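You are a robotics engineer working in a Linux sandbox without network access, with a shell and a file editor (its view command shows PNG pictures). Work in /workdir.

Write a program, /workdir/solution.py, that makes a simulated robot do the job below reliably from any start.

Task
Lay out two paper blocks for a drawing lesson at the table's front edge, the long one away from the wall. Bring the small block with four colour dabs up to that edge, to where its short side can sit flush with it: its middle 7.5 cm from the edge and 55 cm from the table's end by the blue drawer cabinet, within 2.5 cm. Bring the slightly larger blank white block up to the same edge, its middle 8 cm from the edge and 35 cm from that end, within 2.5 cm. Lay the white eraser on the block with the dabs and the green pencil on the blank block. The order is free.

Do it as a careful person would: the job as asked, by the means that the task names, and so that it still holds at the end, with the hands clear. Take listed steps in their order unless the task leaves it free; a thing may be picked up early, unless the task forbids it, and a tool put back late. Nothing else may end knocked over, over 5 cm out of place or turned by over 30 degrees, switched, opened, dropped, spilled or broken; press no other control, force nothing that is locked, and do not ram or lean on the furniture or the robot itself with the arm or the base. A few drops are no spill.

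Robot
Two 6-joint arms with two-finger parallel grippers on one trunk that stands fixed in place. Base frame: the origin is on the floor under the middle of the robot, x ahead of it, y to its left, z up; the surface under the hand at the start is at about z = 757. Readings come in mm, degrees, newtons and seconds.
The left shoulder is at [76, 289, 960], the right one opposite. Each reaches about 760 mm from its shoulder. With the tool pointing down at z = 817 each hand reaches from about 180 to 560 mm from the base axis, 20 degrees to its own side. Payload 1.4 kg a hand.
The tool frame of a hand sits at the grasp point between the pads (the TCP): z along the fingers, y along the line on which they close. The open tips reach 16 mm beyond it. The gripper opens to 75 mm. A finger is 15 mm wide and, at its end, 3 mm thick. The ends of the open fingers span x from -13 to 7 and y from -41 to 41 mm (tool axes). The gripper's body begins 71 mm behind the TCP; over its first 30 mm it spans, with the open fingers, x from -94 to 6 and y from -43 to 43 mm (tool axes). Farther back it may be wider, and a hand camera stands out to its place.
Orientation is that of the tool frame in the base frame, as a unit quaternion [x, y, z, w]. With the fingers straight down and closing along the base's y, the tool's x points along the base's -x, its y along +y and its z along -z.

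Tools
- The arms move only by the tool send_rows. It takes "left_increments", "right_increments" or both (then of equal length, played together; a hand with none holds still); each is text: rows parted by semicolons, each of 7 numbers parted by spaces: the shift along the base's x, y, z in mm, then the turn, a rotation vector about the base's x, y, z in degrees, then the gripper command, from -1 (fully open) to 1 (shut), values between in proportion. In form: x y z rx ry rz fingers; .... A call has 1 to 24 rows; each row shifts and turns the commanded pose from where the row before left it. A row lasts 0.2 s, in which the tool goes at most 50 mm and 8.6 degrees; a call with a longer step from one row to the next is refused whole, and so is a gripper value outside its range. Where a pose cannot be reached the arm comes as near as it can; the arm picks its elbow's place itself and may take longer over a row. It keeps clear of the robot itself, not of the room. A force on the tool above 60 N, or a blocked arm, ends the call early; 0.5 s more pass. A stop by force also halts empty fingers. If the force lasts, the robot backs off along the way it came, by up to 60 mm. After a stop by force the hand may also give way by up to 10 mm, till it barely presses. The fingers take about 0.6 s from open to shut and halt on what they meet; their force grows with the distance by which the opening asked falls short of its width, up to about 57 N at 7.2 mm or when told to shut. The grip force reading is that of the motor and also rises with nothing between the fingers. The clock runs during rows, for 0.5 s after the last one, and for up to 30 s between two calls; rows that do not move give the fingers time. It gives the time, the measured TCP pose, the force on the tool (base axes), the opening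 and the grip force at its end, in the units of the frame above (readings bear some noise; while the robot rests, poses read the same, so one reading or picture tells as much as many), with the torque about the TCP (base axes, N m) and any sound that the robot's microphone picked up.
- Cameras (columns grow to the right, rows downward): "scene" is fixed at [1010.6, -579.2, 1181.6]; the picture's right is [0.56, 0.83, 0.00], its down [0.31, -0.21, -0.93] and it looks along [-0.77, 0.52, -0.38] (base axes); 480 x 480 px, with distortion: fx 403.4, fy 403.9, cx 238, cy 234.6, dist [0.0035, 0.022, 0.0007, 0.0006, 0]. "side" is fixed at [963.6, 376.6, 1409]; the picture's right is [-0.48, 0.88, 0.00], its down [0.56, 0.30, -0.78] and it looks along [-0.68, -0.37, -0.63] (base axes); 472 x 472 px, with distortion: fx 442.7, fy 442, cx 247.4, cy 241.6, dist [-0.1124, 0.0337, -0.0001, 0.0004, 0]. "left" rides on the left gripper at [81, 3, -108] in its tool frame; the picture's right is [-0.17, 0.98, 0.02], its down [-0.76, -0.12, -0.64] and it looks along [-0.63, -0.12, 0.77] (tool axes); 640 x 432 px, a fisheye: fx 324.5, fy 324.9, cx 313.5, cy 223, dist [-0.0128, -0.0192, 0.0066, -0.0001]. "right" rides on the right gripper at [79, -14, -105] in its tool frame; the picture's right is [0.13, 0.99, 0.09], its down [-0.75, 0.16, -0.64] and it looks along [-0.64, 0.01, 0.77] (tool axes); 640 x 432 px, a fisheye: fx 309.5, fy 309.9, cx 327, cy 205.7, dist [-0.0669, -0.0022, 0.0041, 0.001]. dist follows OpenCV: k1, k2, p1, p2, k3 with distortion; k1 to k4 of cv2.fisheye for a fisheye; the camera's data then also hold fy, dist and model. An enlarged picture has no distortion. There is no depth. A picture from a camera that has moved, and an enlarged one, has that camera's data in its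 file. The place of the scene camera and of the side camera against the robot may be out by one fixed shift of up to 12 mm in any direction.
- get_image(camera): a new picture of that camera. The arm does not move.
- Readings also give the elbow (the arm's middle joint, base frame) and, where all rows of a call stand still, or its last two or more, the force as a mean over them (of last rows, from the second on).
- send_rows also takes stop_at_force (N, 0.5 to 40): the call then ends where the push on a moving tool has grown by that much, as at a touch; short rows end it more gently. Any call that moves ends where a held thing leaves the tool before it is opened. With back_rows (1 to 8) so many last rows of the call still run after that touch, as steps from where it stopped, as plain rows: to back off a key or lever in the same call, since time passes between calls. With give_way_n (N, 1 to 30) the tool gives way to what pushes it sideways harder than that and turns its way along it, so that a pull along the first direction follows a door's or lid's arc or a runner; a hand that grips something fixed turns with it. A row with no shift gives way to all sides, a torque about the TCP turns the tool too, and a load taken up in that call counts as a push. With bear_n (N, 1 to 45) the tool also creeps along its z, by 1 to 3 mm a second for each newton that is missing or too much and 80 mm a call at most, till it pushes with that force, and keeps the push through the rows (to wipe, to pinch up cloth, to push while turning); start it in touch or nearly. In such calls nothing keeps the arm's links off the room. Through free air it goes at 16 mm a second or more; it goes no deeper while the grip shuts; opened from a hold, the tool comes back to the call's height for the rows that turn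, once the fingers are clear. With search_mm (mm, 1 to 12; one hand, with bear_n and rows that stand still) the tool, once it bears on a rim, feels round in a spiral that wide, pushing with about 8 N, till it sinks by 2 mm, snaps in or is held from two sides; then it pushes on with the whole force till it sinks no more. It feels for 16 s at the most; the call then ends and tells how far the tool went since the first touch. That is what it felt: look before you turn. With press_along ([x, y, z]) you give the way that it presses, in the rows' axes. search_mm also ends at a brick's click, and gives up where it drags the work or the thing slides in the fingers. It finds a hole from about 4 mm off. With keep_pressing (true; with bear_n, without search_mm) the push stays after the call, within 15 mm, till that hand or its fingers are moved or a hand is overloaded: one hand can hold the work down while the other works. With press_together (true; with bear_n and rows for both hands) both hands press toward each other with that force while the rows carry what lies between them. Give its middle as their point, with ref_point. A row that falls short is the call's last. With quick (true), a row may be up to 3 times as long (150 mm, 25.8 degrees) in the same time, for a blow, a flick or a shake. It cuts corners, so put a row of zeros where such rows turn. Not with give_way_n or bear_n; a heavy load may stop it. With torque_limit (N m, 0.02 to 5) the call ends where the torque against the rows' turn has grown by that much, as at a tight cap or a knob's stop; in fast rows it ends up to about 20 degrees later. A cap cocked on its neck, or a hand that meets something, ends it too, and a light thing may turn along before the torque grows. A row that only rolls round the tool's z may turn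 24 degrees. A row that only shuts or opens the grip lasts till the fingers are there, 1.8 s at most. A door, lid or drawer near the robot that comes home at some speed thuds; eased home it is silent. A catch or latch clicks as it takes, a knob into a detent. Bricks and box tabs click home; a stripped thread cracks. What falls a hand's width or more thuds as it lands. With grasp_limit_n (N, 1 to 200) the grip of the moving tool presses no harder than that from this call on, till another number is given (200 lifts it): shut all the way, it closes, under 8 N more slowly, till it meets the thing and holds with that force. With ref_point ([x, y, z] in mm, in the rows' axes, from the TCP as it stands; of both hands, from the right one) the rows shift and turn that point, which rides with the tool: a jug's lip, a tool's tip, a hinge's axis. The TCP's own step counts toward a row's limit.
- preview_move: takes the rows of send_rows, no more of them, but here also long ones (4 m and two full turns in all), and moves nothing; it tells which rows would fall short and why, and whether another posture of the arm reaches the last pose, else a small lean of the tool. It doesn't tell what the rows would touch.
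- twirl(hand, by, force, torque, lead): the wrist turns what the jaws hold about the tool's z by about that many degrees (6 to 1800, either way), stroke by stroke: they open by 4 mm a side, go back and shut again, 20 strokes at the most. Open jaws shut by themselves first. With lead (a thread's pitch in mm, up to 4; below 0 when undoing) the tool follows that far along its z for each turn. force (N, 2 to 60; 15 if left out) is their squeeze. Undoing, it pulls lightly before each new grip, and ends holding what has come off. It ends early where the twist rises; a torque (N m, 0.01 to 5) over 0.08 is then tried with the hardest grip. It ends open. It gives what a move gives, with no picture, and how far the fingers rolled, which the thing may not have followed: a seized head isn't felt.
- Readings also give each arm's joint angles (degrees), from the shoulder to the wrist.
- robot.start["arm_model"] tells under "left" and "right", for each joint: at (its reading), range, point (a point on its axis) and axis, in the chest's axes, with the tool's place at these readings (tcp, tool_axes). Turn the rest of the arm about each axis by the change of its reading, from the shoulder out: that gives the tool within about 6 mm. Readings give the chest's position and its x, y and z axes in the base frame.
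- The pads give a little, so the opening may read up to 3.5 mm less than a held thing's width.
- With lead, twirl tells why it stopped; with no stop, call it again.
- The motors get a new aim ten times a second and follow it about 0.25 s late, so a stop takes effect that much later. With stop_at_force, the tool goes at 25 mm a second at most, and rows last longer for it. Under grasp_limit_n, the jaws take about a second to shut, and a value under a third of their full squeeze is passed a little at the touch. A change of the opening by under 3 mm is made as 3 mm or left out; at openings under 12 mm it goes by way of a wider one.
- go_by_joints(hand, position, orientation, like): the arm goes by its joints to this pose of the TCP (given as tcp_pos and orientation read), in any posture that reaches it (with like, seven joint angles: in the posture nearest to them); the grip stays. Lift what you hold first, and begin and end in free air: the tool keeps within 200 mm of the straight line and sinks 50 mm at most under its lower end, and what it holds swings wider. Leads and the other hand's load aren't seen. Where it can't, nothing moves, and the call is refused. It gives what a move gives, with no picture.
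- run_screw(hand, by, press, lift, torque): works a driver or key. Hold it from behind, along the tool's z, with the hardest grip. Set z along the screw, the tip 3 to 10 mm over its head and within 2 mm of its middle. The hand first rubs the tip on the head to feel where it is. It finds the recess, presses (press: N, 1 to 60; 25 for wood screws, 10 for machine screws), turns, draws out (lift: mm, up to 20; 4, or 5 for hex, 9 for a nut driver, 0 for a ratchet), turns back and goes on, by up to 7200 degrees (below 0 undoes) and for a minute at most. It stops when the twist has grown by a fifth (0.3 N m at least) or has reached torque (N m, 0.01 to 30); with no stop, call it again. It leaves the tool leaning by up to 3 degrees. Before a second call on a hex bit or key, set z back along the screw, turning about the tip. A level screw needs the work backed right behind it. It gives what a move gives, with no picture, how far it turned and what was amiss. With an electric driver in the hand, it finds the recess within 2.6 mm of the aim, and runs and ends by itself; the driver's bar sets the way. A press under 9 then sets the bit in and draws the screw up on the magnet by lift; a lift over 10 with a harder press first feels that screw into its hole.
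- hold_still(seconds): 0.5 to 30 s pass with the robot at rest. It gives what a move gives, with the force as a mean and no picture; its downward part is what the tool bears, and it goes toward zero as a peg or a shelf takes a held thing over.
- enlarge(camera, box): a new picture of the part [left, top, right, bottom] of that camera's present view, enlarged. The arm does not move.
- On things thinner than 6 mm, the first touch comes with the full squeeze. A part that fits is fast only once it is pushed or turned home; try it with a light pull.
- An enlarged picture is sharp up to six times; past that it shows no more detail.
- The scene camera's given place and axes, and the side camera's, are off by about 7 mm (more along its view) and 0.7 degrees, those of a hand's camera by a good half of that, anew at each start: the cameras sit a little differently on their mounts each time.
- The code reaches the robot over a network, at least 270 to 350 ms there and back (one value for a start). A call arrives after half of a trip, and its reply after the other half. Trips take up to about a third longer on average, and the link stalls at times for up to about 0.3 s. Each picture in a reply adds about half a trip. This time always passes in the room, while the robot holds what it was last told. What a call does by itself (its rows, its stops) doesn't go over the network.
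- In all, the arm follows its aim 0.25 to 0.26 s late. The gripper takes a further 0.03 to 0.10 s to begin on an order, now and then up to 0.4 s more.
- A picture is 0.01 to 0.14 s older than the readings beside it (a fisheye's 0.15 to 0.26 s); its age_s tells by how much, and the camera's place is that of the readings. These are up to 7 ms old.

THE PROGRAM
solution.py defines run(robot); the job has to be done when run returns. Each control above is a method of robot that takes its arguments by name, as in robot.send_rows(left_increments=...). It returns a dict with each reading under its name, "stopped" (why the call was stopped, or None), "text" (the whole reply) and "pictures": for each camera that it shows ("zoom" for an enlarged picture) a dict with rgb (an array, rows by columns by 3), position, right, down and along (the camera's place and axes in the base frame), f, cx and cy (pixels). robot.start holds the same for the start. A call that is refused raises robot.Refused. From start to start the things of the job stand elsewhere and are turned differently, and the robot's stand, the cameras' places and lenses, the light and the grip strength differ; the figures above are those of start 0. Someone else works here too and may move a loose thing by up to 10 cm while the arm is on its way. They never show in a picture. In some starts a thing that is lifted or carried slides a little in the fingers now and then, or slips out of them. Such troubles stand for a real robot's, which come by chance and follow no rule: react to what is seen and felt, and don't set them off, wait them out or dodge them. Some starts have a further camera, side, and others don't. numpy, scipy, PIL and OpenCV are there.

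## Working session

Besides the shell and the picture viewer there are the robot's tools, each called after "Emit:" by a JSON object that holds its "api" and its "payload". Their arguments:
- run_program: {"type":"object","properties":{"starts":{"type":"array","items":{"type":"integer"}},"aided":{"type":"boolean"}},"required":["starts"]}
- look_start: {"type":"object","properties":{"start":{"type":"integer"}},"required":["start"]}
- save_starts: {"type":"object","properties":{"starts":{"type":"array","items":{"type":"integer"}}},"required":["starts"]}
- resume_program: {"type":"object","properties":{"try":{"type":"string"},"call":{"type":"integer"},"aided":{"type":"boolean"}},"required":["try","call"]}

Start 0 reads:
t: 0.0
left_tcp_pos: [323.4, 88.7, 926.0]
left_orientation: [0.0, 1.0, 0.0, 0.005]
left_wrist_force: [0.3, 0.4, 0.7]
left_torque: [-0.01, -0.01, -0.01]
left_finger_gap: 74.9
left_gripper_force: 0.1
left_joint angles: [34.6, 22.8, 0.0, 89.4, 67.5, 90.3, 34.7]
left_elbow: [160.1, 230.9, 1202.9]
right_tcp_pos: [245.7, -481.0, 984.4]
right_orientation: [0.001, 1.0, -0.005, -0.002]
right_wrist_force: [0.9, 0.3, 0.7]
right_torque: [-0.04, 0.01, -0.03]
right_finger_gap: 74.9
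right_gripper_force: 0.0
right_joint angles: [-37.9, 4.2, 0.0, 99.3, 76.3, 90.6, -37.8]
right_elbow: [91.0, -323.9, 1223.1]
chest position: [0.0, -0.1, 960.0]
chest axes: [[1.0, 0.0001, 0.0], [-0.0001, 1.0, 0.0], [0.0, 0.0, 1.0]]
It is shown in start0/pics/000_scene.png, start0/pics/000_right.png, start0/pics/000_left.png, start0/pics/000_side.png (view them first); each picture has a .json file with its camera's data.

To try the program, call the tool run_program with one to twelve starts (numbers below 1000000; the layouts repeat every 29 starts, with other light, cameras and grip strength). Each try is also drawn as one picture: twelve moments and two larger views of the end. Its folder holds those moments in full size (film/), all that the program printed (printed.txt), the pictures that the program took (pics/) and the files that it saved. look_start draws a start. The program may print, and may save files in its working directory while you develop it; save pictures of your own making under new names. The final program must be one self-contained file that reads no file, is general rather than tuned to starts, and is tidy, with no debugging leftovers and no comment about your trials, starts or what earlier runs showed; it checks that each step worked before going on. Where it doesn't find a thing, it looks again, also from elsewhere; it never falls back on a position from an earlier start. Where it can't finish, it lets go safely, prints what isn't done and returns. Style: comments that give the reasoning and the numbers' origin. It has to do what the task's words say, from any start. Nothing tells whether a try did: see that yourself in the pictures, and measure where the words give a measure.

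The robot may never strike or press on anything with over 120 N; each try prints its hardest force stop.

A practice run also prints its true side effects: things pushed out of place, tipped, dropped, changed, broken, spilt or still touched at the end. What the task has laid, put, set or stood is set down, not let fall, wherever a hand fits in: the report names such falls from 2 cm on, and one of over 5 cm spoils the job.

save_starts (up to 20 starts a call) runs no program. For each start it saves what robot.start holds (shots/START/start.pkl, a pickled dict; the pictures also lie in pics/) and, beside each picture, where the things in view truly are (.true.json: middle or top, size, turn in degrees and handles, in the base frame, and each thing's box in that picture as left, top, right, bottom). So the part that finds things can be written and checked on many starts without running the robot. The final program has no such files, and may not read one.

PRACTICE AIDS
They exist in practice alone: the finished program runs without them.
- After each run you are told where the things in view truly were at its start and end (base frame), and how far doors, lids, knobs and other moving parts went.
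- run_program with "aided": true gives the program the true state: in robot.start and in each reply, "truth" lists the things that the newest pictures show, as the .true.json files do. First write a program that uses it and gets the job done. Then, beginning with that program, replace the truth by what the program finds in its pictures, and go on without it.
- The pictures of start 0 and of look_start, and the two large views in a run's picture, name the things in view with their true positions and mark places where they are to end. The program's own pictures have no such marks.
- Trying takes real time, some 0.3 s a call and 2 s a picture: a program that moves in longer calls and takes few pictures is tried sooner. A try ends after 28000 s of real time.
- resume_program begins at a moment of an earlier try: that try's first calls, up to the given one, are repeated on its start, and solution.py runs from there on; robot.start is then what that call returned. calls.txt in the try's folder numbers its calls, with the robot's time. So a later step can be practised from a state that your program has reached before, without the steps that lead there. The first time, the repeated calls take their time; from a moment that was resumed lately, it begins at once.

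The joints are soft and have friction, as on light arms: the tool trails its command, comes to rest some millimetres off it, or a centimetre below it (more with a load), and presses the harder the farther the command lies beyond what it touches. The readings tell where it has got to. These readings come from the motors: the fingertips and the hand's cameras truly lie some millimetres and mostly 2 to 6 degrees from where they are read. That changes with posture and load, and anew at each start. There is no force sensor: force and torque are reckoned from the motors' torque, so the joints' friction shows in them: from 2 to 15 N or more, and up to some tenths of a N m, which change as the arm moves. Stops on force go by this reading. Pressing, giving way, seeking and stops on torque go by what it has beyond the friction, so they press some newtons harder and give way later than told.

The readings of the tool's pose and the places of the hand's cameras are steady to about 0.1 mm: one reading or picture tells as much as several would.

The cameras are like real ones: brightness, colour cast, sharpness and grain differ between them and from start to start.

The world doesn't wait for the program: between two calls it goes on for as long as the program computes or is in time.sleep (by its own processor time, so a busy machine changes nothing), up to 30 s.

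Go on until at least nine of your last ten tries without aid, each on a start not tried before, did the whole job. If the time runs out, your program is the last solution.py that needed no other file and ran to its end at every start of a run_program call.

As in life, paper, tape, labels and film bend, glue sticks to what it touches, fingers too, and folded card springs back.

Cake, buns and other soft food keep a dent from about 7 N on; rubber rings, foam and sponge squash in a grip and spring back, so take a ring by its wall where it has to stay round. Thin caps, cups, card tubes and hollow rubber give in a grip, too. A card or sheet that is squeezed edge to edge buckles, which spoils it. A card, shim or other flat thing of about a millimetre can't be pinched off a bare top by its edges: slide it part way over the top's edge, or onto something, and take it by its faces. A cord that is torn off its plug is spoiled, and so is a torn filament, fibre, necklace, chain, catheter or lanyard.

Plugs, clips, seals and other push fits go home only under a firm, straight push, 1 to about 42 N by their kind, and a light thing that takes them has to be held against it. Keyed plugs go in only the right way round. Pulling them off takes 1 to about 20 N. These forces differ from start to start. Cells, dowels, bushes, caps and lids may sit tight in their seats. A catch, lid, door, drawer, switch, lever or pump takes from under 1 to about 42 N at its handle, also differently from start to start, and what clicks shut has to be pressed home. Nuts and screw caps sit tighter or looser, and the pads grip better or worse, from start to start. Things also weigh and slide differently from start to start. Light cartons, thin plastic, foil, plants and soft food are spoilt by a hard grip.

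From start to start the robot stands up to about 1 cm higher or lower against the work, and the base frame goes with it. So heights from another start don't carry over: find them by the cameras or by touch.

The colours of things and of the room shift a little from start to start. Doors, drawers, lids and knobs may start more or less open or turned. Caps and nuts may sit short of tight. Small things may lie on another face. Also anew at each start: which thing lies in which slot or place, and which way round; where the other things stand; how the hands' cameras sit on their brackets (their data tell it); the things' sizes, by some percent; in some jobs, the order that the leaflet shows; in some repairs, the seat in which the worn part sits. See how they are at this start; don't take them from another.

```bash
cd /workdir; ls -laR . | head -50; cat start0/pics/*.json; nproc; free -g; python3 -c "import cv2, numpy, scipy; print(cv2.__version__, numpy.__version__, scipy.__version__)"
```

```text
.:
total 16
drwxr-xr-x  4 agent agent 4096 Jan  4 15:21 .
drwxr-xr-x 22 root  root  4096 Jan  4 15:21 ..
drwxr-xr-x  2 agent agent 4096 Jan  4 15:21 pics
drwxr-xr-x  3 agent agent 4096 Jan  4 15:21 start0

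./pics:
total 8
drwxr-xr-x 2 agent agent 4096 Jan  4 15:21 .
drwxr-xr-x 4 agent agent 4096 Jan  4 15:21 ..

./start0:
total 12
drwxr-xr-x 3 agent agent 4096 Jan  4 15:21 .
drwxr-xr-x 4 agent agent 4096 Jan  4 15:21 ..
drwxr-xr-x 2 agent agent 4096 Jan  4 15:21 pics

./start0/pics:
total 1400
drwxr-xr-x 2 agent agent   4096 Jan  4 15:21 .
drwxr-xr-x 3 agent agent   4096 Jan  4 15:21 ..
-rw-r--r-- 1 agent agent    275 Jan  1  1970 000_left.json
-rw-r--r-- 1 agent agent 350088 Jan  1  1970 000_left.png
-rw-r--r-- 1 agent agent    272 Jan  1  1970 000_right.json
-rw-r--r-- 1 agent agent 395026 Jan  1  1970 000_right.png
-rw-r--r-- 1 agent agent    273 Jan  1  1970 000_scene.json
-rw-r--r-- 1 agent agent 370925 Jan  1  1970 000_scene.png
-rw-r--r-- 1 agent agent    274 Jan  1  1970 000_side.json
-rw-r--r-- 1 agent agent 283227 Jan  1  1970 000_side.png
{"position": [241.9, 92.0, 1033.0], "right": [0.1709, 0.9852, -0.0158], "down": [0.7548, -0.1206, 0.6447], "along": [0.6333, -0.1221, -0.7643], "f": 324.5, "cx": 313.5, "cy": 223.0, "fy": 324.9, "dist": [-0.0128, -0.0192, 0.0066, -0.0001], "model": "fisheye", "age_s": 0.216}{"position": [166.1, -493.5, 1089.0], "right": [-0.131, 0.986, -0.1031], "down": [0.7566, 0.1665, 0.6324], "along": [0.6408, 0.0048, -0.7678], "f": 309.5, "cx": 327.0, "cy": 205.7, "fy": 309.9, "dist": [-0.0669, -0.0022, 0.0041, 0.001], "model": "fisheye", "age_s": 0.205}{"position": [1010.6, -579.2, 1181.6], "right": [0.5573, 0.8303, 0.0], "down": [0.3126, -0.2098, -0.9264], "along": [-0.7692, 0.5163, -0.3765], "f": 403.4, "cx": 238.0, "cy": 234.6, "fy": 403.9, "dist": [0.0035, 0.022, 0.0007, 0.0006, 0], "model": "radial", "age_s": 0.094}{"position": [963.6, 376.6, 1409.0], "right": [-0.4753, 0.8798, 0.0], "down": [0.5559, 0.3003, -0.7751], "along": [-0.682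, -0.3684, -0.6318], "f": 442.7, "cx": 247.4, "cy": 241.6, "fy": 442.0, "dist": [-0.1124, 0.0337, -0.0001, 0.0004, 0], "model": "radial", "age_s": 0.113}2
               total        used        free      shared  buff/cache   available
Mem:               3           0           3           0           0           3
Swap:              0           0           0
4.12.0 2.3.5 1.16.1
```

View /workdir/start0/pics/000_scene.png

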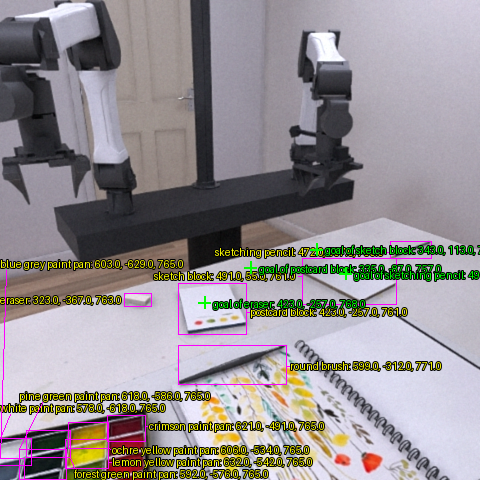

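View /workdir/start0/pics/000_right.png

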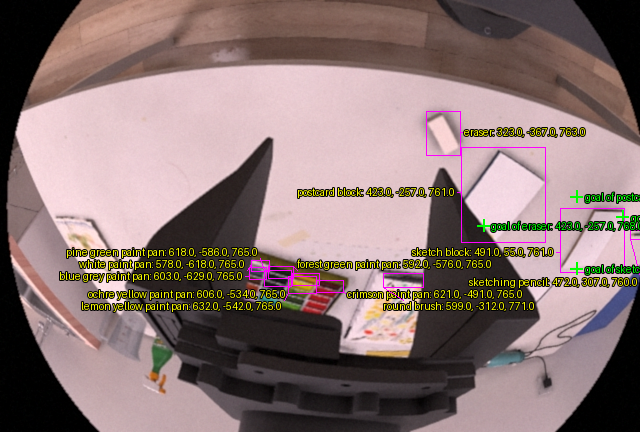

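View /workdir/start0/pics/000_left.png

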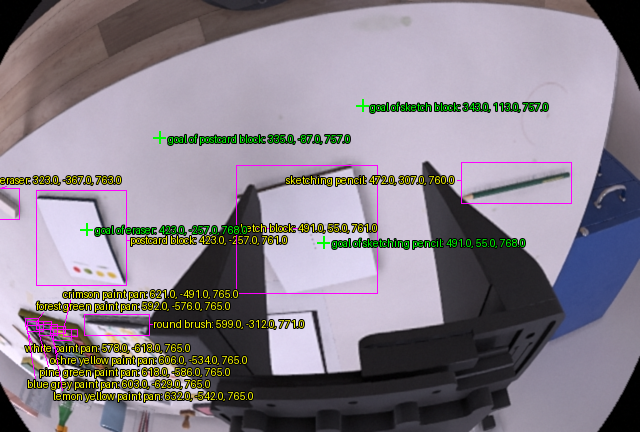

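View /workdir/start0/pics/000_side.png

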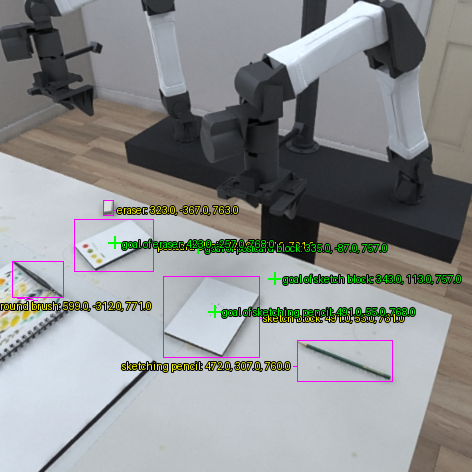

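Emit:
{"api": "save_starts", "payload": {"starts": [0,1,2,3,4,5,6,7,8,9,10,11,12,13,14,15,16,17,18,19]}}

```text
shots/0: start.pkl, pics/000_scene.true.json, pics/000_right.true.json, pics/000_left.true.json, pics/000_side.true.json
shots/1: start.pkl, pics/000_scene.true.json, pics/000_right.true.json, pics/000_left.true.json, pics/000_side.true.json
shots/2: start.pkl, pics/000_scene.true.json, pics/000_right.true.json, pics/000_left.true.json, pics/000_side.true.json
shots/3: start.pkl, pics/000_scene.true.json, pics/000_right.true.json, pics/000_left.true.json, pics/000_side.true.json
shots/4: start.pkl, pics/000_scene.true.json, pics/000_right.true.json, pics/000_left.true.json, pics/000_side.true.json
shots/5: start.pkl, pics/000_scene.true.json, pics/000_right.true.json, pics/000_left.true.json, pics/000_side.true.json
shots/6: start.pkl, pics/000_scene.true.json, pics/000_right.true.json, pics/000_left.true.json, pics/000_side.true.json
shots/7: start.pkl, pics/000_scene.true.json, pics/000_right.true.json, pics/000_left.true.json, pics/000_side.true.json
shots/8: start.pkl, pics/000_scene.true.json, pics/000_right.true.json, pics/000_left.true.json, pics/000_side.true.json
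shots/9: start.pkl, pics/000_scene.true.json, pics/000_right.true.json, pics/000_left.true.json, pics/000_side.true.json
shots/10: start.pkl, pics/000_scene.true.json, pics/000_right.true.json, pics/000_left.true.json, pics/000_side.true.json
shots/11: start.pkl, pics/000_scene.true.json, pics/000_right.true.json, pics/000_left.true.json, pics/000_side.true.json
shots/12: start.pkl, pics/000_scene.true.json, pics/000_right.true.json, pics/000_left.true.json, pics/000_side.true.json
shots/13: start.pkl, pics/000_scene.true.json, pics/000_right.true.json, pics/000_left.true.json, pics/000_side.true.json
shots/14: start.pkl, pics/000_scene.true.json, pics/000_right.true.json, pics/000_left.true.json, pics/000_side.true.json
shots/15: start.pkl, pics/000_scene.true.json, pics/000_right.true.json, pics/000_left.true.json, pics/000_side.true.json
shots/16: start.pkl, pics/000_scene.true.json, pics/000_right.true.json, pics/000_left.true.json, pics/000_side.true.json
shots/17: start.pkl, pics/000_scene.true.json, pics/000_right.true.json, pics/000_left.true.json, pics/000_side.true.json
shots/18: start.pkl, pics/000_scene.true.json, pics/000_right.true.json, pics/000_left.true.json, pics/000_side.true.json
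shots/19: start.pkl, pics/000_scene.true.json, pics/000_right.true.json, pics/000_left.true.json, pics/000_side.true.json
```

```bash
cd /workdir; ls -R shots | head -40; cat shots/0/pics/*scene*.true.json
```

```text
shots:
0
1
10
11
12
13
14
15
16
17
18
19
2
3
4
5
6
7
8
9

shots/0:
pics
start.pkl

shots/0/pics:
000_left.json
000_left.png
000_left.true.json
000_right.json
000_right.png
000_right.true.json
000_scene.json
000_scene.png
000_scene.true.json
000_side.json
000_side.png
000_side.true.json

{"time_s": 0.0, "things": [{"name": "postcard block", "centre": [423.0, -257.0, 761.0], "size": [105.0, 148.0, 8.0], "yaw": -109.0, "tilt": 0, "foot_top_z": [757.0, 765.0], "box": [178, 283, 246, 334]}, {"name": "painting table front", "top": [387.0, -388.0, 757.0], "size": [1500.0, 220.0], "yaw": -91.0}, {"name": "sketch block", "centre": [491.0, 55.0, 761.0], "size": [120.0, 160.0, 8.0], "yaw": -86.0, "tilt": 0, "foot_top_z": [757.0, 765.0], "box": [302, 258, 396, 304]}, {"name": "eraser", "centre": [323.0, -367.0, 763.0], "size": [50.0, 21.0, 12.0], "yaw": -141.0, "tilt": 0, "foot_top_z": [757.0, 769.0], "box": [124, 293, 151, 306]}, {"name": "sketching pencil", "centre": [472.0, 307.0, 760.0], "size": [171.0, 8.0, 7.0], "yaw": -88.0, "tilt": 0, "foot_top_z": [757.0, 763.0], "box": [390, 241, 431, 258]}, {"name": "forest green paint pan", "centre": [592.0, -576.0, 765.0], "size": [44.0, 27.0, 10.0], "yaw": -109.0, "tilt": 0, "foot_top_z": [760.0, 770.0], "box": [26, 430, 70, 457]}, {"name": "white paint pan", "centre": [578.0, -618.0, 765.0], "size": [44.0, 27.0, 10.0], "yaw": -109.0, "tilt": 0, "foot_top_z": [760.0, 770.0], "box": [-10, 438, 31, 465]}, {"name": "ochre yellow paint pan", "centre": [606.0, -534.0, 765.0], "size": [44.0, 27.0, 10.0], "yaw": -109.0, "tilt":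 0, "foot_top_z": [760.0, 770.0], "box": [68, 422, 108, 448]}, {"name": "crimson paint pan", "centre": [621.0, -491.0, 765.0], "size": [44.0, 27.0, 10.0], "yaw": -109.0, "tilt": 0, "foot_top_z": [760.0, 770.0], "box": [107, 415, 145, 441]}, {"name": "round brush", "centre": [599.0, -312.0, 771.0], "size": [182.0, 12.0, 12.0], "yaw": 83.0, "tilt": 1, "foot_top_z": [764.0, 778.0], "box": [178, 345, 286, 384]}, {"name": "pine green paint pan", "centre": [618.0, -586.0, 765.0], "size": [44.0, 27.0, 10.0], "yaw": -109.0, "tilt": 0, "foot_top_z": [760.0, 770.0], "box": [19, 449, 66, 479]}, {"name": "blue grey paint pan", "centre": [603.0, -629.0, 765.0], "size": [44.0, 27.0, 10.0], "yaw": -109.0, "tilt": 0, "foot_top_z": [760.0, 770.0], "box": [-11, 458, 24, 484]}, {"name": "lemon yellow paint pan", "centre": [632.0, -542.0, 765.0], "size": [44.0, 27.0, 10.0], "yaw": -109.0, "tilt": 0, "foot_top_z": [760.0, 770.0], "box": [65, 439, 108, 468]}]}
```

```bash
cd /workdir; cat > truth.py <<'E'
import json,glob,sys
def truth(s):
    d={}
    for f in sorted(glob.glob(f'shots/{s}/pics/*.true.json')):
        for t in json.load(open(f))['things']:
            d.setdefault(t['name'],t)
    return d
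if __name__=='__main__':
    for k,v in truth(0).items(): print(k,{a:b for a,b in v.items() if a not in('name','box')})
    for s in range(20):
        d=truth(s)
        print('---',s)
        for k in d:
            if 'pan' in k and 'paint pan' in k: continue
            v=d[k]; print('  ',k,v.get('centre',v.get('top')),v['size'],v['yaw'],v.get('tilt'),v.get('foot_top_z'))
E
python3 truth.py
python3 - <<'E'
import pickle
s=pickle.load(open('/workdir/shots/0/start.pkl','rb'))
for k,v in s.items():
    if k=='pictures':
        for c,p in v.items(): print(c,{a:(b.shape if a=='rgb' else b) for a,b in p.items()})
    else: print(k,':',v)
E
```

```text
postcard block {'centre': [423.0, -257.0, 761.0], 'size': [105.0, 148.0, 8.0], 'yaw': -109.0, 'tilt': 0, 'foot_top_z': [757.0, 765.0]}
painting table front {'top': [387.0, -388.0, 757.0], 'size': [1500.0, 220.0], 'yaw': -91.0}
sketch block {'centre': [491.0, 55.0, 761.0], 'size': [120.0, 160.0, 8.0], 'yaw': -86.0, 'tilt': 0, 'foot_top_z': [757.0, 765.0]}
eraser {'centre': [323.0, -367.0, 763.0], 'size': [50.0, 21.0, 12.0], 'yaw': -141.0, 'tilt': 0, 'foot_top_z': [757.0, 769.0]}
sketching pencil {'centre': [472.0, 307.0, 760.0], 'size': [171.0, 8.0, 7.0], 'yaw': -88.0, 'tilt': 0, 'foot_top_z': [757.0, 763.0]}
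forest green paint pan {'centre': [592.0, -576.0, 765.0], 'size': [44.0, 27.0, 10.0], 'yaw': -109.0, 'tilt': 0, 'foot_top_z': [760.0, 770.0]}
white paint pan {'centre': [578.0, -618.0, 765.0], 'size': [44.0, 27.0, 10.0], 'yaw': -109.0, 'tilt': 0, 'foot_top_z': [760.0, 770.0]}
ochre yellow paint pan {'centre': [606.0, -534.0, 765.0], 'size': [44.0, 27.0, 10.0], 'yaw': -109.0, 'tilt': 0, 'foot_top_z': [760.0, 770.0]}
crimson paint pan {'centre': [621.0, -491.0, 765.0], 'size': [44.0, 27.0, 10.0], 'yaw': -109.0, 'tilt': 0, 'foot_top_z': [760.0, 770.0]}
round brush {'centre': [599.0, -312.0, 771.0], 'size': [182.0, 12.0, 12.0], 'yaw': 83.0, 'tilt': 1, 'foot_top_z': [764.0, 778.0]}
pine green paint pan {'centre': [618.0, -586.0, 765.0], 'size': [44.0, 27.0, 10.0], 'yaw': -109.0, 'tilt': 0, 'foot_top_z': [760.0, 770.0]}
blue grey paint pan {'centre': [603.0, -629.0, 765.0], 'size': [44.0, 27.0, 10.0], 'yaw': -109.0, 'tilt': 0, 'foot_top_z': [760.0, 770.0]}
lemon yellow paint pan {'centre': [632.0, -542.0, 765.0], 'size': [44.0, 27.0, 10.0], 'yaw': -109.0, 'tilt': 0, 'foot_top_z': [760.0, 770.0]}
--- 0
   postcard block [423.0, -257.0, 761.0] [105.0, 148.0, 8.0] -109.0 0 [757.0, 765.0]
   painting table front [387.0, -388.0, 757.0] [1500.0, 220.0] -91.0 None None
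   sketch block [491.0, 55.0, 761.0] [120.0, 160.0, 8.0] -86.0 0 [757.0, 765.0]
   eraser [323.0, -367.0, 763.0] [50.0, 21.0, 12.0] -141.0 0 [757.0, 769.0]
   sketching pencil [472.0, 307.0, 760.0] [171.0, 8.0, 7.0] -88.0 0 [757.0, 763.0]
   round brush [599.0, -312.0, 771.0] [182.0, 12.0, 12.0] 83.0 1 [764.0, 778.0]
--- 1
   postcard block [455.0, -42.0, 766.0] [105.0, 148.0, 8.0] -83.0 0 [762.0, 770.0]
   painting table front [456.0, -338.0, 762.0] [1500.0, 220.0] -83.0 None None
   sketch block [497.0, 138.0, 766.0] [120.0, 160.0, 8.0] -87.0 0 [762.0, 770.0]
   eraser [377.0, -192.0, 768.0] [50.0, 21.0, 12.0] 27.0 0 [762.0, 774.0]
   sketching pencil [476.0, 389.0, 765.0] [171.0, 8.0, 7.0] -31.0 0 [762.0, 768.0]
   round brush [656.0, -288.0, 777.0] [182.0, 12.0, 12.0] 97.0 1 [769.0, 784.0]
--- 2
   postcard block [439.0, -22.0, 766.0] [105.0, 148.0, 8.0] -84.0 0 [762.0, 770.0]
   painting table front [429.0, -311.0, 762.0] [1500.0, 220.0] -84.0 None None
   sketch block [394.0, 159.0, 766.0] [120.0, 160.0, 8.0] -84.0 0 [762.0, 770.0]
   eraser [456.0, -356.0, 768.0] [50.0, 21.0, 12.0] -85.0 0 [762.0, 774.0]
   sketching pencil [422.0, 408.0, 765.0] [171.0, 8.0, 7.0] -69.0 0 [762.0, 768.0]
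   round brush [610.0, -251.0, 777.0] [182.0, 12.0, 12.0] 91.0 1 [769.0, 784.0]
--- 3
   postcard block [429.0, -84.0, 773.0] [105.0, 148.0, 8.0] -96.0 0 [769.0, 777.0]
   painting table front [358.0, -358.0, 769.0] [1500.0, 220.0] -96.0 None None
   sketch block [461.0, 176.0, 773.0] [120.0, 160.0, 8.0] -96.0 0 [769.0, 777.0]
   eraser [320.0, -278.0, 775.0] [50.0, 21.0, 12.0] 32.0 0 [769.0, 781.0]
   sketching pencil [461.0, 348.0, 773.0] [171.0, 8.0, 7.0] 128.0 0 [769.0, 776.0]
   round brush [541.0, -315.0, 784.0] [182.0, 12.0, 12.0] 80.0 1 [777.0, 791.0]
--- 4
   postcard block [473.0, 58.0, 762.0] [105.0, 148.0, 8.0] -84.0 0 [758.0, 766.0]
   painting table front [414.0, -270.0, 758.0] [1500.0, 220.0] -84.0 None None
   sketch block [426.0, 245.0, 762.0] [120.0, 160.0, 8.0] -84.0 0 [758.0, 766.0]
   eraser [375.0, -209.0, 764.0] [50.0, 21.0, 12.0] 106.0 0 [758.0, 770.0]
   sketching pencil [344.0, 343.0, 762.0] [171.0, 8.0, 7.0] -157.0 0 [758.0, 765.0]
   round brush [626.0, -187.0, 773.0] [182.0, 12.0, 12.0] 89.0 1 [766.0, 780.0]
--- 5
   postcard block [483.0, -69.0, 769.0] [105.0, 148.0, 8.0] -95.0 0 [765.0, 773.0]
   painting table front [407.0, -342.0, 765.0] [1500.0, 220.0] -95.0 None None
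   sketch block [584.0, 194.0, 769.0] [120.0, 160.0, 8.0] -109.0 0 [765.0, 773.0]
   eraser [404.0, -337.0, 771.0] [50.0, 21.0, 12.0] -157.0 0 [765.0, 777.0]
   sketching pencil [588.0, 366.0, 768.0] [171.0, 8.0, 7.0] -95.0 0 [765.0, 772.0]
   round brush [598.0, -323.0, 780.0] [182.0, 12.0, 12.0] 87.0 1 [772.0, 787.0]
--- 6
   postcard block [495.0, -191.0, 759.0] [105.0, 148.0, 8.0] -76.0 0 [755.0, 763.0]
   painting table front [400.0, -393.0, 755.0] [1500.0, 220.0] -91.0 None None
   sketch block [511.0, 92.0, 759.0] [120.0, 160.0, 8.0] -104.0 0 [755.0, 763.0]
   eraser [423.0, -336.0, 761.0] [50.0, 21.0, 12.0] 64.0 0 [755.0, 767.0]
   sketching pencil [433.0, 254.0, 758.0] [171.0, 8.0, 7.0] -135.0 0 [755.0, 762.0]
   round brush [605.0, -371.0, 770.0] [182.0, 12.0, 12.0] 89.0 1 [763.0, 777.0]
--- 7
   postcard block [465.0, -175.0, 755.0] [105.0, 148.0, 8.0] -90.0 0 [751.0, 759.0]
   painting table front [374.0, -345.0, 751.0] [1500.0, 220.0] -94.0 None None
   sketch block [443.0, 104.0, 755.0] [120.0, 160.0, 8.0] -94.0 0 [751.0, 759.0]
   eraser [371.0, -271.0, 757.0] [50.0, 21.0, 12.0] 19.0 0 [751.0, 763.0]
   sketching pencil [438.0, 361.0, 754.0] [171.0, 8.0, 7.0] 139.0 0 [751.0, 757.0]
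--- 8
   postcard block [453.0, -6.0, 761.0] [105.0, 148.0, 8.0] -86.0 0 [757.0, 765.0]
   painting table front [444.0, -324.0, 757.0] [1500.0, 220.0] -86.0 None None
   sketch block [472.0, 129.0, 761.0] [120.0, 160.0, 8.0] -86.0 0 [757.0, 765.0]
   eraser [391.0, -190.0, 763.0] [50.0, 21.0, 12.0] -66.0 0 [757.0, 769.0]
   sketching pencil [396.0, 417.0, 760.0] [171.0, 8.0, 7.0] 126.0 0 [757.0, 764.0]
   round brush [627.0, -250.0, 772.0] [182.0, 12.0, 12.0] 87.0 1 [765.0, 779.0]
--- 9
   postcard block [558.0, -110.0, 761.0] [105.0, 148.0, 8.0] -99.0 0 [757.0, 765.0]
   painting table front [438.0, -312.0, 757.0] [1500.0, 220.0] -91.0 None None
   sketch block [512.0, 164.0, 761.0] [120.0, 160.0, 8.0] -91.0 0 [757.0, 765.0]
   eraser [385.0, -187.0, 763.0] [50.0, 21.0, 12.0] -136.0 0 [757.0, 769.0]
   sketching pencil [542.0, 337.0, 760.0] [171.0, 8.0, 7.0] -74.0 0 [757.0, 763.0]
   round brush [662.0, -290.0, 771.0] [182.0, 12.0, 12.0] 90.0 1 [764.0, 778.0]
--- 10
   postcard block [414.0, -94.0, 768.0] [105.0, 148.0, 8.0] -86.0 0 [764.0, 772.0]
   painting table front [386.0, -311.0, 764.0] [1500.0, 220.0] -86.0 None None
   sketch block [435.0, 148.0, 768.0] [120.0, 160.0, 8.0] -86.0 0 [764.0, 772.0]
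   eraser [489.0, -216.0, 770.0] [50.0, 21.0, 12.0] -65.0 0 [764.0, 776.0]
   sketching pencil [281.0, 334.0, 767.0] [171.0, 8.0, 7.0] -7.0 0 [764.0, 770.0]
   round brush [588.0, -273.0, 778.0] [182.0, 12.0, 12.0] 94.0 1 [771.0, 786.0]
--- 11
   postcard block [423.0, -129.0, 762.0] [105.0, 148.0, 8.0] -89.0 0 [758.0, 766.0]
   painting table front [385.0, -369.0, 758.0] [1500.0, 220.0] -89.0 None None
   sketch block [490.0, 100.0, 762.0] [120.0, 160.0, 8.0] -79.0 0 [758.0, 766.0]
   eraser [457.0, -346.0, 764.0] [50.0, 21.0, 12.0] -87.0 0 [758.0, 770.0]
   sketching pencil [453.0, 337.0, 761.0] [171.0, 8.0, 7.0] 100.0 0 [758.0, 764.0]
   round brush [631.0, -322.0, 772.0] [182.0, 12.0, 12.0] 91.0 1 [765.0, 780.0]
stopped : None
text : t: 0.0
left_tcp_pos: [323.4, 88.7, 926.0]
left_orientation: [0.0, 1.0, 0.0, 0.005]
left_wrist_force: [0.3, 0.4, 0.7]
left_torque: [-0.01, -0.01, -0.01]
left_finger_gap: 74.9
left_gripper_force: 0.1
left_joint angles: [34.6, 22.8, 0.0, 89.4, 67.5, 90.3, 34.7]
left_elbow: [160.1, 230.9, 1202.9]
right_tcp_pos: [245.7, -481.0, 984.4]
right_orientation: [0.001, 1.0, -0.005, -0.002]
right_wrist_force: [0.9, 0.3, 0.7]
right_torque: [-0.04, 0.01, -0.03]
right_finger_gap: 74.9
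right_gripper_force: 0.0
right_joint angles: [-37.9, 4.2, 0.0, 99.3, 76.3, 90.6, -37.8]
right_elbow: [91.0, -323.9, 1223.1]
chest position: [0.0, -0.1, 960.0]
chest axes: [[1.0, 0.0001, 0.0], [-0.0001, 1.0, 0.0], [0.0, 0.0, 1.0]]
t : 0.0
left_tcp_pos : [323.4, 88.7, 926.0]
left_orientation : [0.0, 1.0, 0.0, 0.005]
left_wrist_force : [0.3, 0.4, 0.7]
left_torque : [-0.01, -0.01, -0.01]
left_finger_gap : 74.9
left_gripper_force : 0.1
left_joint angles : [34.6, 22.8, 0.0, 89.4, 67.5, 90.3, 34.7]
left_elbow : [160.1, 230.9, 1202.9]
right_tcp_pos : [245.7, -481.0, 984.4]
right_orientation : [0.001, 1.0, -0.005, -0.002]
right_wrist_force : [0.9, 0.3, 0.7]
right_torque : [-0.04, 0.01, -0.03]
right_finger_gap : 74.9
right_gripper_force : 0.0
right_joint angles : [-37.9, 4.2, 0.0, 99.3, 76.3, 90.6, -37.8]
right_elbow : [91.0, -323.9, 1223.1]
chest position : [0.0, -0.1, 960.0]
chest axes : [[1.0, 0.0001, 0.0], [-0.0001, 1.0, 0.0], [0.0, 0.0, 1.0]]
scene {'position': array([1010.6, -579.2, 1181.6]), 'right': array([0.5573, 0.8303, 0.    ]), 'down': array([ 0.3126, -0.2098, -0.9264]), 'along': array([-0.7692,  0.5163, -0.3765]), 'f': 403.4, 'cx': 238.0, 'cy': 234.6, 'fy': 403.9, 'dist': array([0.0035, 0.022 , 0.0007, 0.0006, 0.    ]), 'model': 'radial', 'age_s': 0.094, 'rgb': (480, 480, 3)}
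right {'position': array([ 166.1, -493.5, 1089. ]), 'right': array([-0.131 ,  0.986 , -0.1031]), 'down': array([0.7566, 0.1665, 0.6324]), 'along': array([ 0.6408,  0.0048, -0.7678]), 'f': 309.5, 'cx': 327.0, 'cy': 205.7, 'fy': 309.9, 'dist': array([-0.0669, -0.0022,  0.0041,  0.001 ]), 'model': 'fisheye', 'age_s': 0.205, 'rgb': (432, 640, 3)}
left {'position': array([ 241.9,   92. , 1033. ]), 'right': array([ 0.1709,  0.9852, -0.0158]), 'down': array([ 0.7548, -0.1206,  0.6447]), 'along': array([ 0.6333, -0.1221, -0.7643]), 'f': 324.5, 'cx': 313.5, 'cy': 223.0, 'fy': 324.9, 'dist': array([-0.0128, -0.0192,  0.0066, -0.0001]), 'model': 'fisheye', 'age_s': 0.216, 'rgb': (432, 640, 3)}
side {'position': array([ 963.6,  376.6, 1409. ]), 'right': array([-0.4753,  0.8798,  0.    ]), 'down': array([ 0.5559,  0.3003, -0.7751]), 'along': array([-0.682 , -0.3684, -0.6318]), 'f': 442.7, 'cx': 247.4, 'cy': 241.6, 'fy': 442.0, 'dist': array([-1.124e-01,  3.370e-02, -1.000e-04,  4.000e-04,  0.000e+00]), 'model': 'radial', 'age_s': 0.113, 'rgb': (472, 472, 3)}
arm_model : {'left': {'at': [34.65, 22.76, 0.0, 89.38, 67.51, 90.3, 34.69], 'range': [[-148.0, 173.0], [-88.0, 118.0], [0.0, 0.0], [2.0, 175.0], [-88.0, 88.0], [2.0, 178.0], [-118.0, 118.0]], 'point': [[60.0, 300.0, -40.9], [76.4, 288.6, 0.0], [76.4, 288.6, 0.0], [160.5, 230.5, 243.4], [365.8, 88.7, 206.7], [398.6, 66.0, 132.9], [366.4, 88.5, 97.4]], 'axis': [[0.0, 0.0, -1.0], [0.5685, 0.8227, 0.0], [0.0, 0.0, 0.0], [0.5685, 0.8227, 0.0], [0.5685, 0.8227, 0.0], [0.8226, -0.5685, 0.0061], [-0.008, -0.0009, 1.0]], 'slides': [False, False, False, False, False, False, False], 'tcp': [323.5, 88.5, -34.0], 'tool_axes': [[-1.0, -0.0007, -0.008], [-0.0007, 1.0, 0.0009], [0.008, 0.0009, -1.0]]}, 'right': {'at': [-37.92, 4.21, 0.0, 99.25,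 76.34, 90.59, -37.83], 'range': [[-148.0, 173.0], [-88.0, 118.0], [0.0, 0.0], [2.0, 175.0], [-88.0, 88.0], [2.0, 178.0], [-118.0, 118.0]], 'point': [[60.0, -300.0, -40.9], [75.8, -312.3, 0.0], [75.8, -312.3, 0.0], [91.1, -324.2, 263.3], [290.1, -479.2, 264.6], [321.4, -503.6, 190.7], [290.1, -479.7, 155.3]], 'axis': [[0.0, 0.0, 1.0], [0.6145, 0.7889, 0.0], [0.0, 0.0, 0.0], [0.6145, 0.7889, 0.0], [0.6145, 0.7889, 0.0], [-0.7889, 0.6145, -0.0033], [-0.0037, -0.0102, -0.9999]], 'slides': [False, False, False, False, False, False, False], 'tcp': [245.6, -481.0, 24.4], 'tool_axes': [[-1.0, 0.0015, 0.0037], [0.0015, 0.9999, -0.0102], [-0.0037, -0.0102, -0.9999]]}}Traceback (most recent call last):
  File "/workdir/truth.py", line 15, in <module>
    v=d[k]; print('  ',k,v.get('centre',v.get('top')),v['size'],v['yaw'],v.get('tilt'),v.get('foot_top_z'))
                                                      ~^^^^^^^^
KeyError: 'size'
```

```bash
cd /workdir; sed -i "s/v\['size'\],v\['yaw'\]/v.get('size'),v.get('yaw')/" truth.py; python3 truth.py | sed -n '/--- 11/,$p'; ls shots/*/pics | grep -c side.png
python3 - <<'E'
import cv2,numpy as np
for cam in ['scene','left','right']:
    ims=[cv2.imread(f'/workdir/shots/{s}/pics/000_{cam}.png') for s in range(1,13)]
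    print(cam,[i.shape for i in ims])
    h,w=ims[0].shape[:2]
    ims=[cv2.resize(i,(w,h)) for i in ims]
    n=4 if cam=='scene' else 3
    cv2.imwrite(f'/workdir/pics/m_{cam}.png',np.vstack([np.hstack(ims[i:i+n]) for i in range(0,12,n)]))
E
```

```text
--- 11
   postcard block [423.0, -129.0, 762.0] [105.0, 148.0, 8.0] -89.0 0 [758.0, 766.0]
   painting table front [385.0, -369.0, 758.0] [1500.0, 220.0] -89.0 None None
   sketch block [490.0, 100.0, 762.0] [120.0, 160.0, 8.0] -79.0 0 [758.0, 766.0]
   eraser [457.0, -346.0, 764.0] [50.0, 21.0, 12.0] -87.0 0 [758.0, 770.0]
   sketching pencil [453.0, 337.0, 761.0] [171.0, 8.0, 7.0] 100.0 0 [758.0, 764.0]
   round brush [631.0, -322.0, 772.0] [182.0, 12.0, 12.0] 91.0 1 [765.0, 780.0]
   sketchbook cover [762.0, -85.0, 760.0] None None None None
--- 12
   postcard block [461.0, 51.0, 774.0] [105.0, 148.0, 8.0] -80.0 0 [770.0, 778.0]
   painting table front [395.0, -272.0, 770.0] [1500.0, 220.0] -86.0 None None
   sketch block [455.0, 257.0, 774.0] [120.0, 160.0, 8.0] -92.0 0 [770.0, 778.0]
   eraser [395.0, -243.0, 776.0] [50.0, 21.0, 12.0] -177.0 0 [770.0, 782.0]
   sketching pencil [276.0, 429.0, 773.0] [171.0, 8.0, 7.0] 8.0 0 [770.0, 776.0]
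   round brush [544.0, -216.0, 784.0] [182.0, 12.0, 12.0] 88.0 1 [777.0, 791.0]
--- 13
   postcard block [388.0, -191.0, 764.0] [105.0, 148.0, 8.0] -96.0 0 [760.0, 768.0]
   painting table front [379.0, -419.0, 760.0] [1500.0, 220.0] -96.0 None None
   sketch block [481.0, 22.0, 764.0] [120.0, 160.0, 8.0] -96.0 0 [760.0, 768.0]
   eraser [479.0, -390.0, 766.0] [50.0, 21.0, 12.0] -94.0 0 [760.0, 772.0]
   sketching pencil [398.0, 272.0, 764.0] [171.0, 8.0, 7.0] -5.0 0 [760.0, 767.0]
   round brush [585.0, -415.0, 775.0] [182.0, 12.0, 12.0] 84.0 1 [768.0, 782.0]
--- 14
   postcard block [499.0, -108.0, 769.0] [105.0, 148.0, 8.0] -88.0 0 [765.0, 773.0]
   painting table front [436.0, -314.0, 765.0] [1500.0, 220.0] -89.0 None None
   sketch block [545.0, 46.0, 769.0] [120.0, 160.0, 8.0] -88.0 0 [765.0, 773.0]
   eraser [483.0, -299.0, 771.0] [50.0, 21.0, 12.0] 149.0 0 [765.0, 777.0]
   sketching pencil [528.0, 309.0, 768.0] [171.0, 8.0, 7.0] 95.0 0 [765.0, 772.0]
   round brush [640.0, -287.0, 780.0] [182.0, 12.0, 12.0] 91.0 1 [772.0, 787.0]
--- 15
   postcard block [511.0, -60.0, 771.0] [105.0, 148.0, 8.0] -89.0 0 [767.0, 775.0]
   painting table front [402.0, -342.0, 768.0] [1500.0, 220.0] -95.0 None None
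   sketch block [517.0, 154.0, 771.0] [120.0, 160.0, 8.0] -95.0 0 [767.0, 775.0]
   eraser [485.0, -242.0, 773.0] [50.0, 21.0, 12.0] -91.0 0 [767.0, 779.0]
   sketching pencil [556.0, 316.0, 771.0] [171.0, 8.0, 7.0] -107.0 0 [767.0, 774.0]
   round brush [607.0, -335.0, 782.0] [182.0, 12.0, 12.0] 85.0 1 [775.0, 789.0]
--- 16
   postcard block [482.0, 14.0, 768.0] [105.0, 148.0, 8.0] -93.0 0 [764.0, 772.0]
   painting table front [408.0, -340.0, 764.0] [1500.0, 220.0] -93.0 None None
   sketch block [549.0, 208.0, 768.0] [120.0, 160.0, 8.0] -112.0 0 [764.0, 772.0]
   eraser [413.0, -331.0, 770.0] [50.0, 21.0, 12.0] -120.0 0 [764.0, 776.0]
   sketching pencil [470.0, 411.0, 767.0] [171.0, 8.0, 7.0] -161.0 0 [764.0, 770.0]
   round brush [598.0, -262.0, 778.0] [182.0, 12.0, 12.0] 80.0 1 [771.0, 785.0]
--- 17
   postcard block [495.0, -125.0, 755.0] [105.0, 148.0, 8.0] -88.0 0 [751.0, 759.0]
   painting table front [446.0, -300.0, 751.0] [1500.0, 220.0] -88.0 None None
   sketch block [539.0, 62.0, 755.0] [120.0, 160.0, 8.0] -83.0 0 [751.0, 759.0]
   eraser [509.0, -270.0, 757.0] [50.0, 21.0, 12.0] 11.0 0 [751.0, 763.0]
   sketching pencil [528.0, 364.0, 755.0] [171.0, 8.0, 7.0] -167.0 0 [751.0, 758.0]
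   round brush [671.0, -244.0, 766.0] [182.0, 12.0, 12.0] 88.0 1 [759.0, 773.0]
--- 18
   postcard block [486.0, -161.0, 755.0] [105.0, 148.0, 8.0] -97.0 0 [751.0, 759.0]
   painting table front [375.0, -396.0, 751.0] [1500.0, 220.0] -96.0 None None
   sketch block [532.0, 99.0, 755.0] [120.0, 160.0, 8.0] -84.0 0 [751.0, 759.0]
   eraser [401.0, -296.0, 757.0] [50.0, 21.0, 12.0] -63.0 0 [751.0, 763.0]
   sketching pencil [404.0, 333.0, 754.0] [171.0, 8.0, 7.0] -9.0 0 [751.0, 757.0]
   round brush [581.0, -390.0, 765.0] [182.0, 12.0, 12.0] 85.0 1 [758.0, 773.0]
--- 19
   postcard block [479.0, -117.0, 758.0] [105.0, 148.0, 8.0] -91.0 0 [754.0, 762.0]
   painting table front [377.0, -402.0, 754.0] [1500.0, 220.0] -93.0 None None
   sketch block [467.0, 85.0, 758.0] [120.0, 160.0, 8.0] -93.0 0 [754.0, 762.0]
   eraser [416.0, -264.0, 760.0] [50.0, 21.0, 12.0] 161.0 0 [754.0, 766.0]
   sketching pencil [454.0, 291.0, 757.0] [171.0, 8.0, 7.0] 129.0 0 [754.0, 760.0]
   round brush [583.0, -388.0, 768.0] [182.0, 12.0, 12.0] 87.0 1 [761.0, 775.0]
   sketchbook cover [730.0, -160.0, 755.0] None None None None
20
scene [(480, 480, 3), (480, 480, 3), (480, 480, 3), (480, 480, 3), (480, 480, 3), (480, 480, 3), (480, 480, 3), (480, 480, 3), (480, 480, 3), (480, 480, 3), (480, 480, 3), (480, 480, 3)]
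left [(432, 640, 3), (432, 640, 3), (432, 640, 3), (432, 640, 3), (432, 640, 3), (432, 640, 3), (432, 640, 3), (432, 640, 3), (432, 640, 3), (432, 640, 3), (432, 640, 3), (432, 640, 3)]
right [(432, 640, 3), (432, 640, 3), (432, 640, 3), (432, 640, 3), (432, 640, 3), (432, 640, 3), (432, 640, 3), (432, 640, 3), (432, 640, 3), (432, 640, 3), (432, 640, 3), (432, 640, 3)]
```

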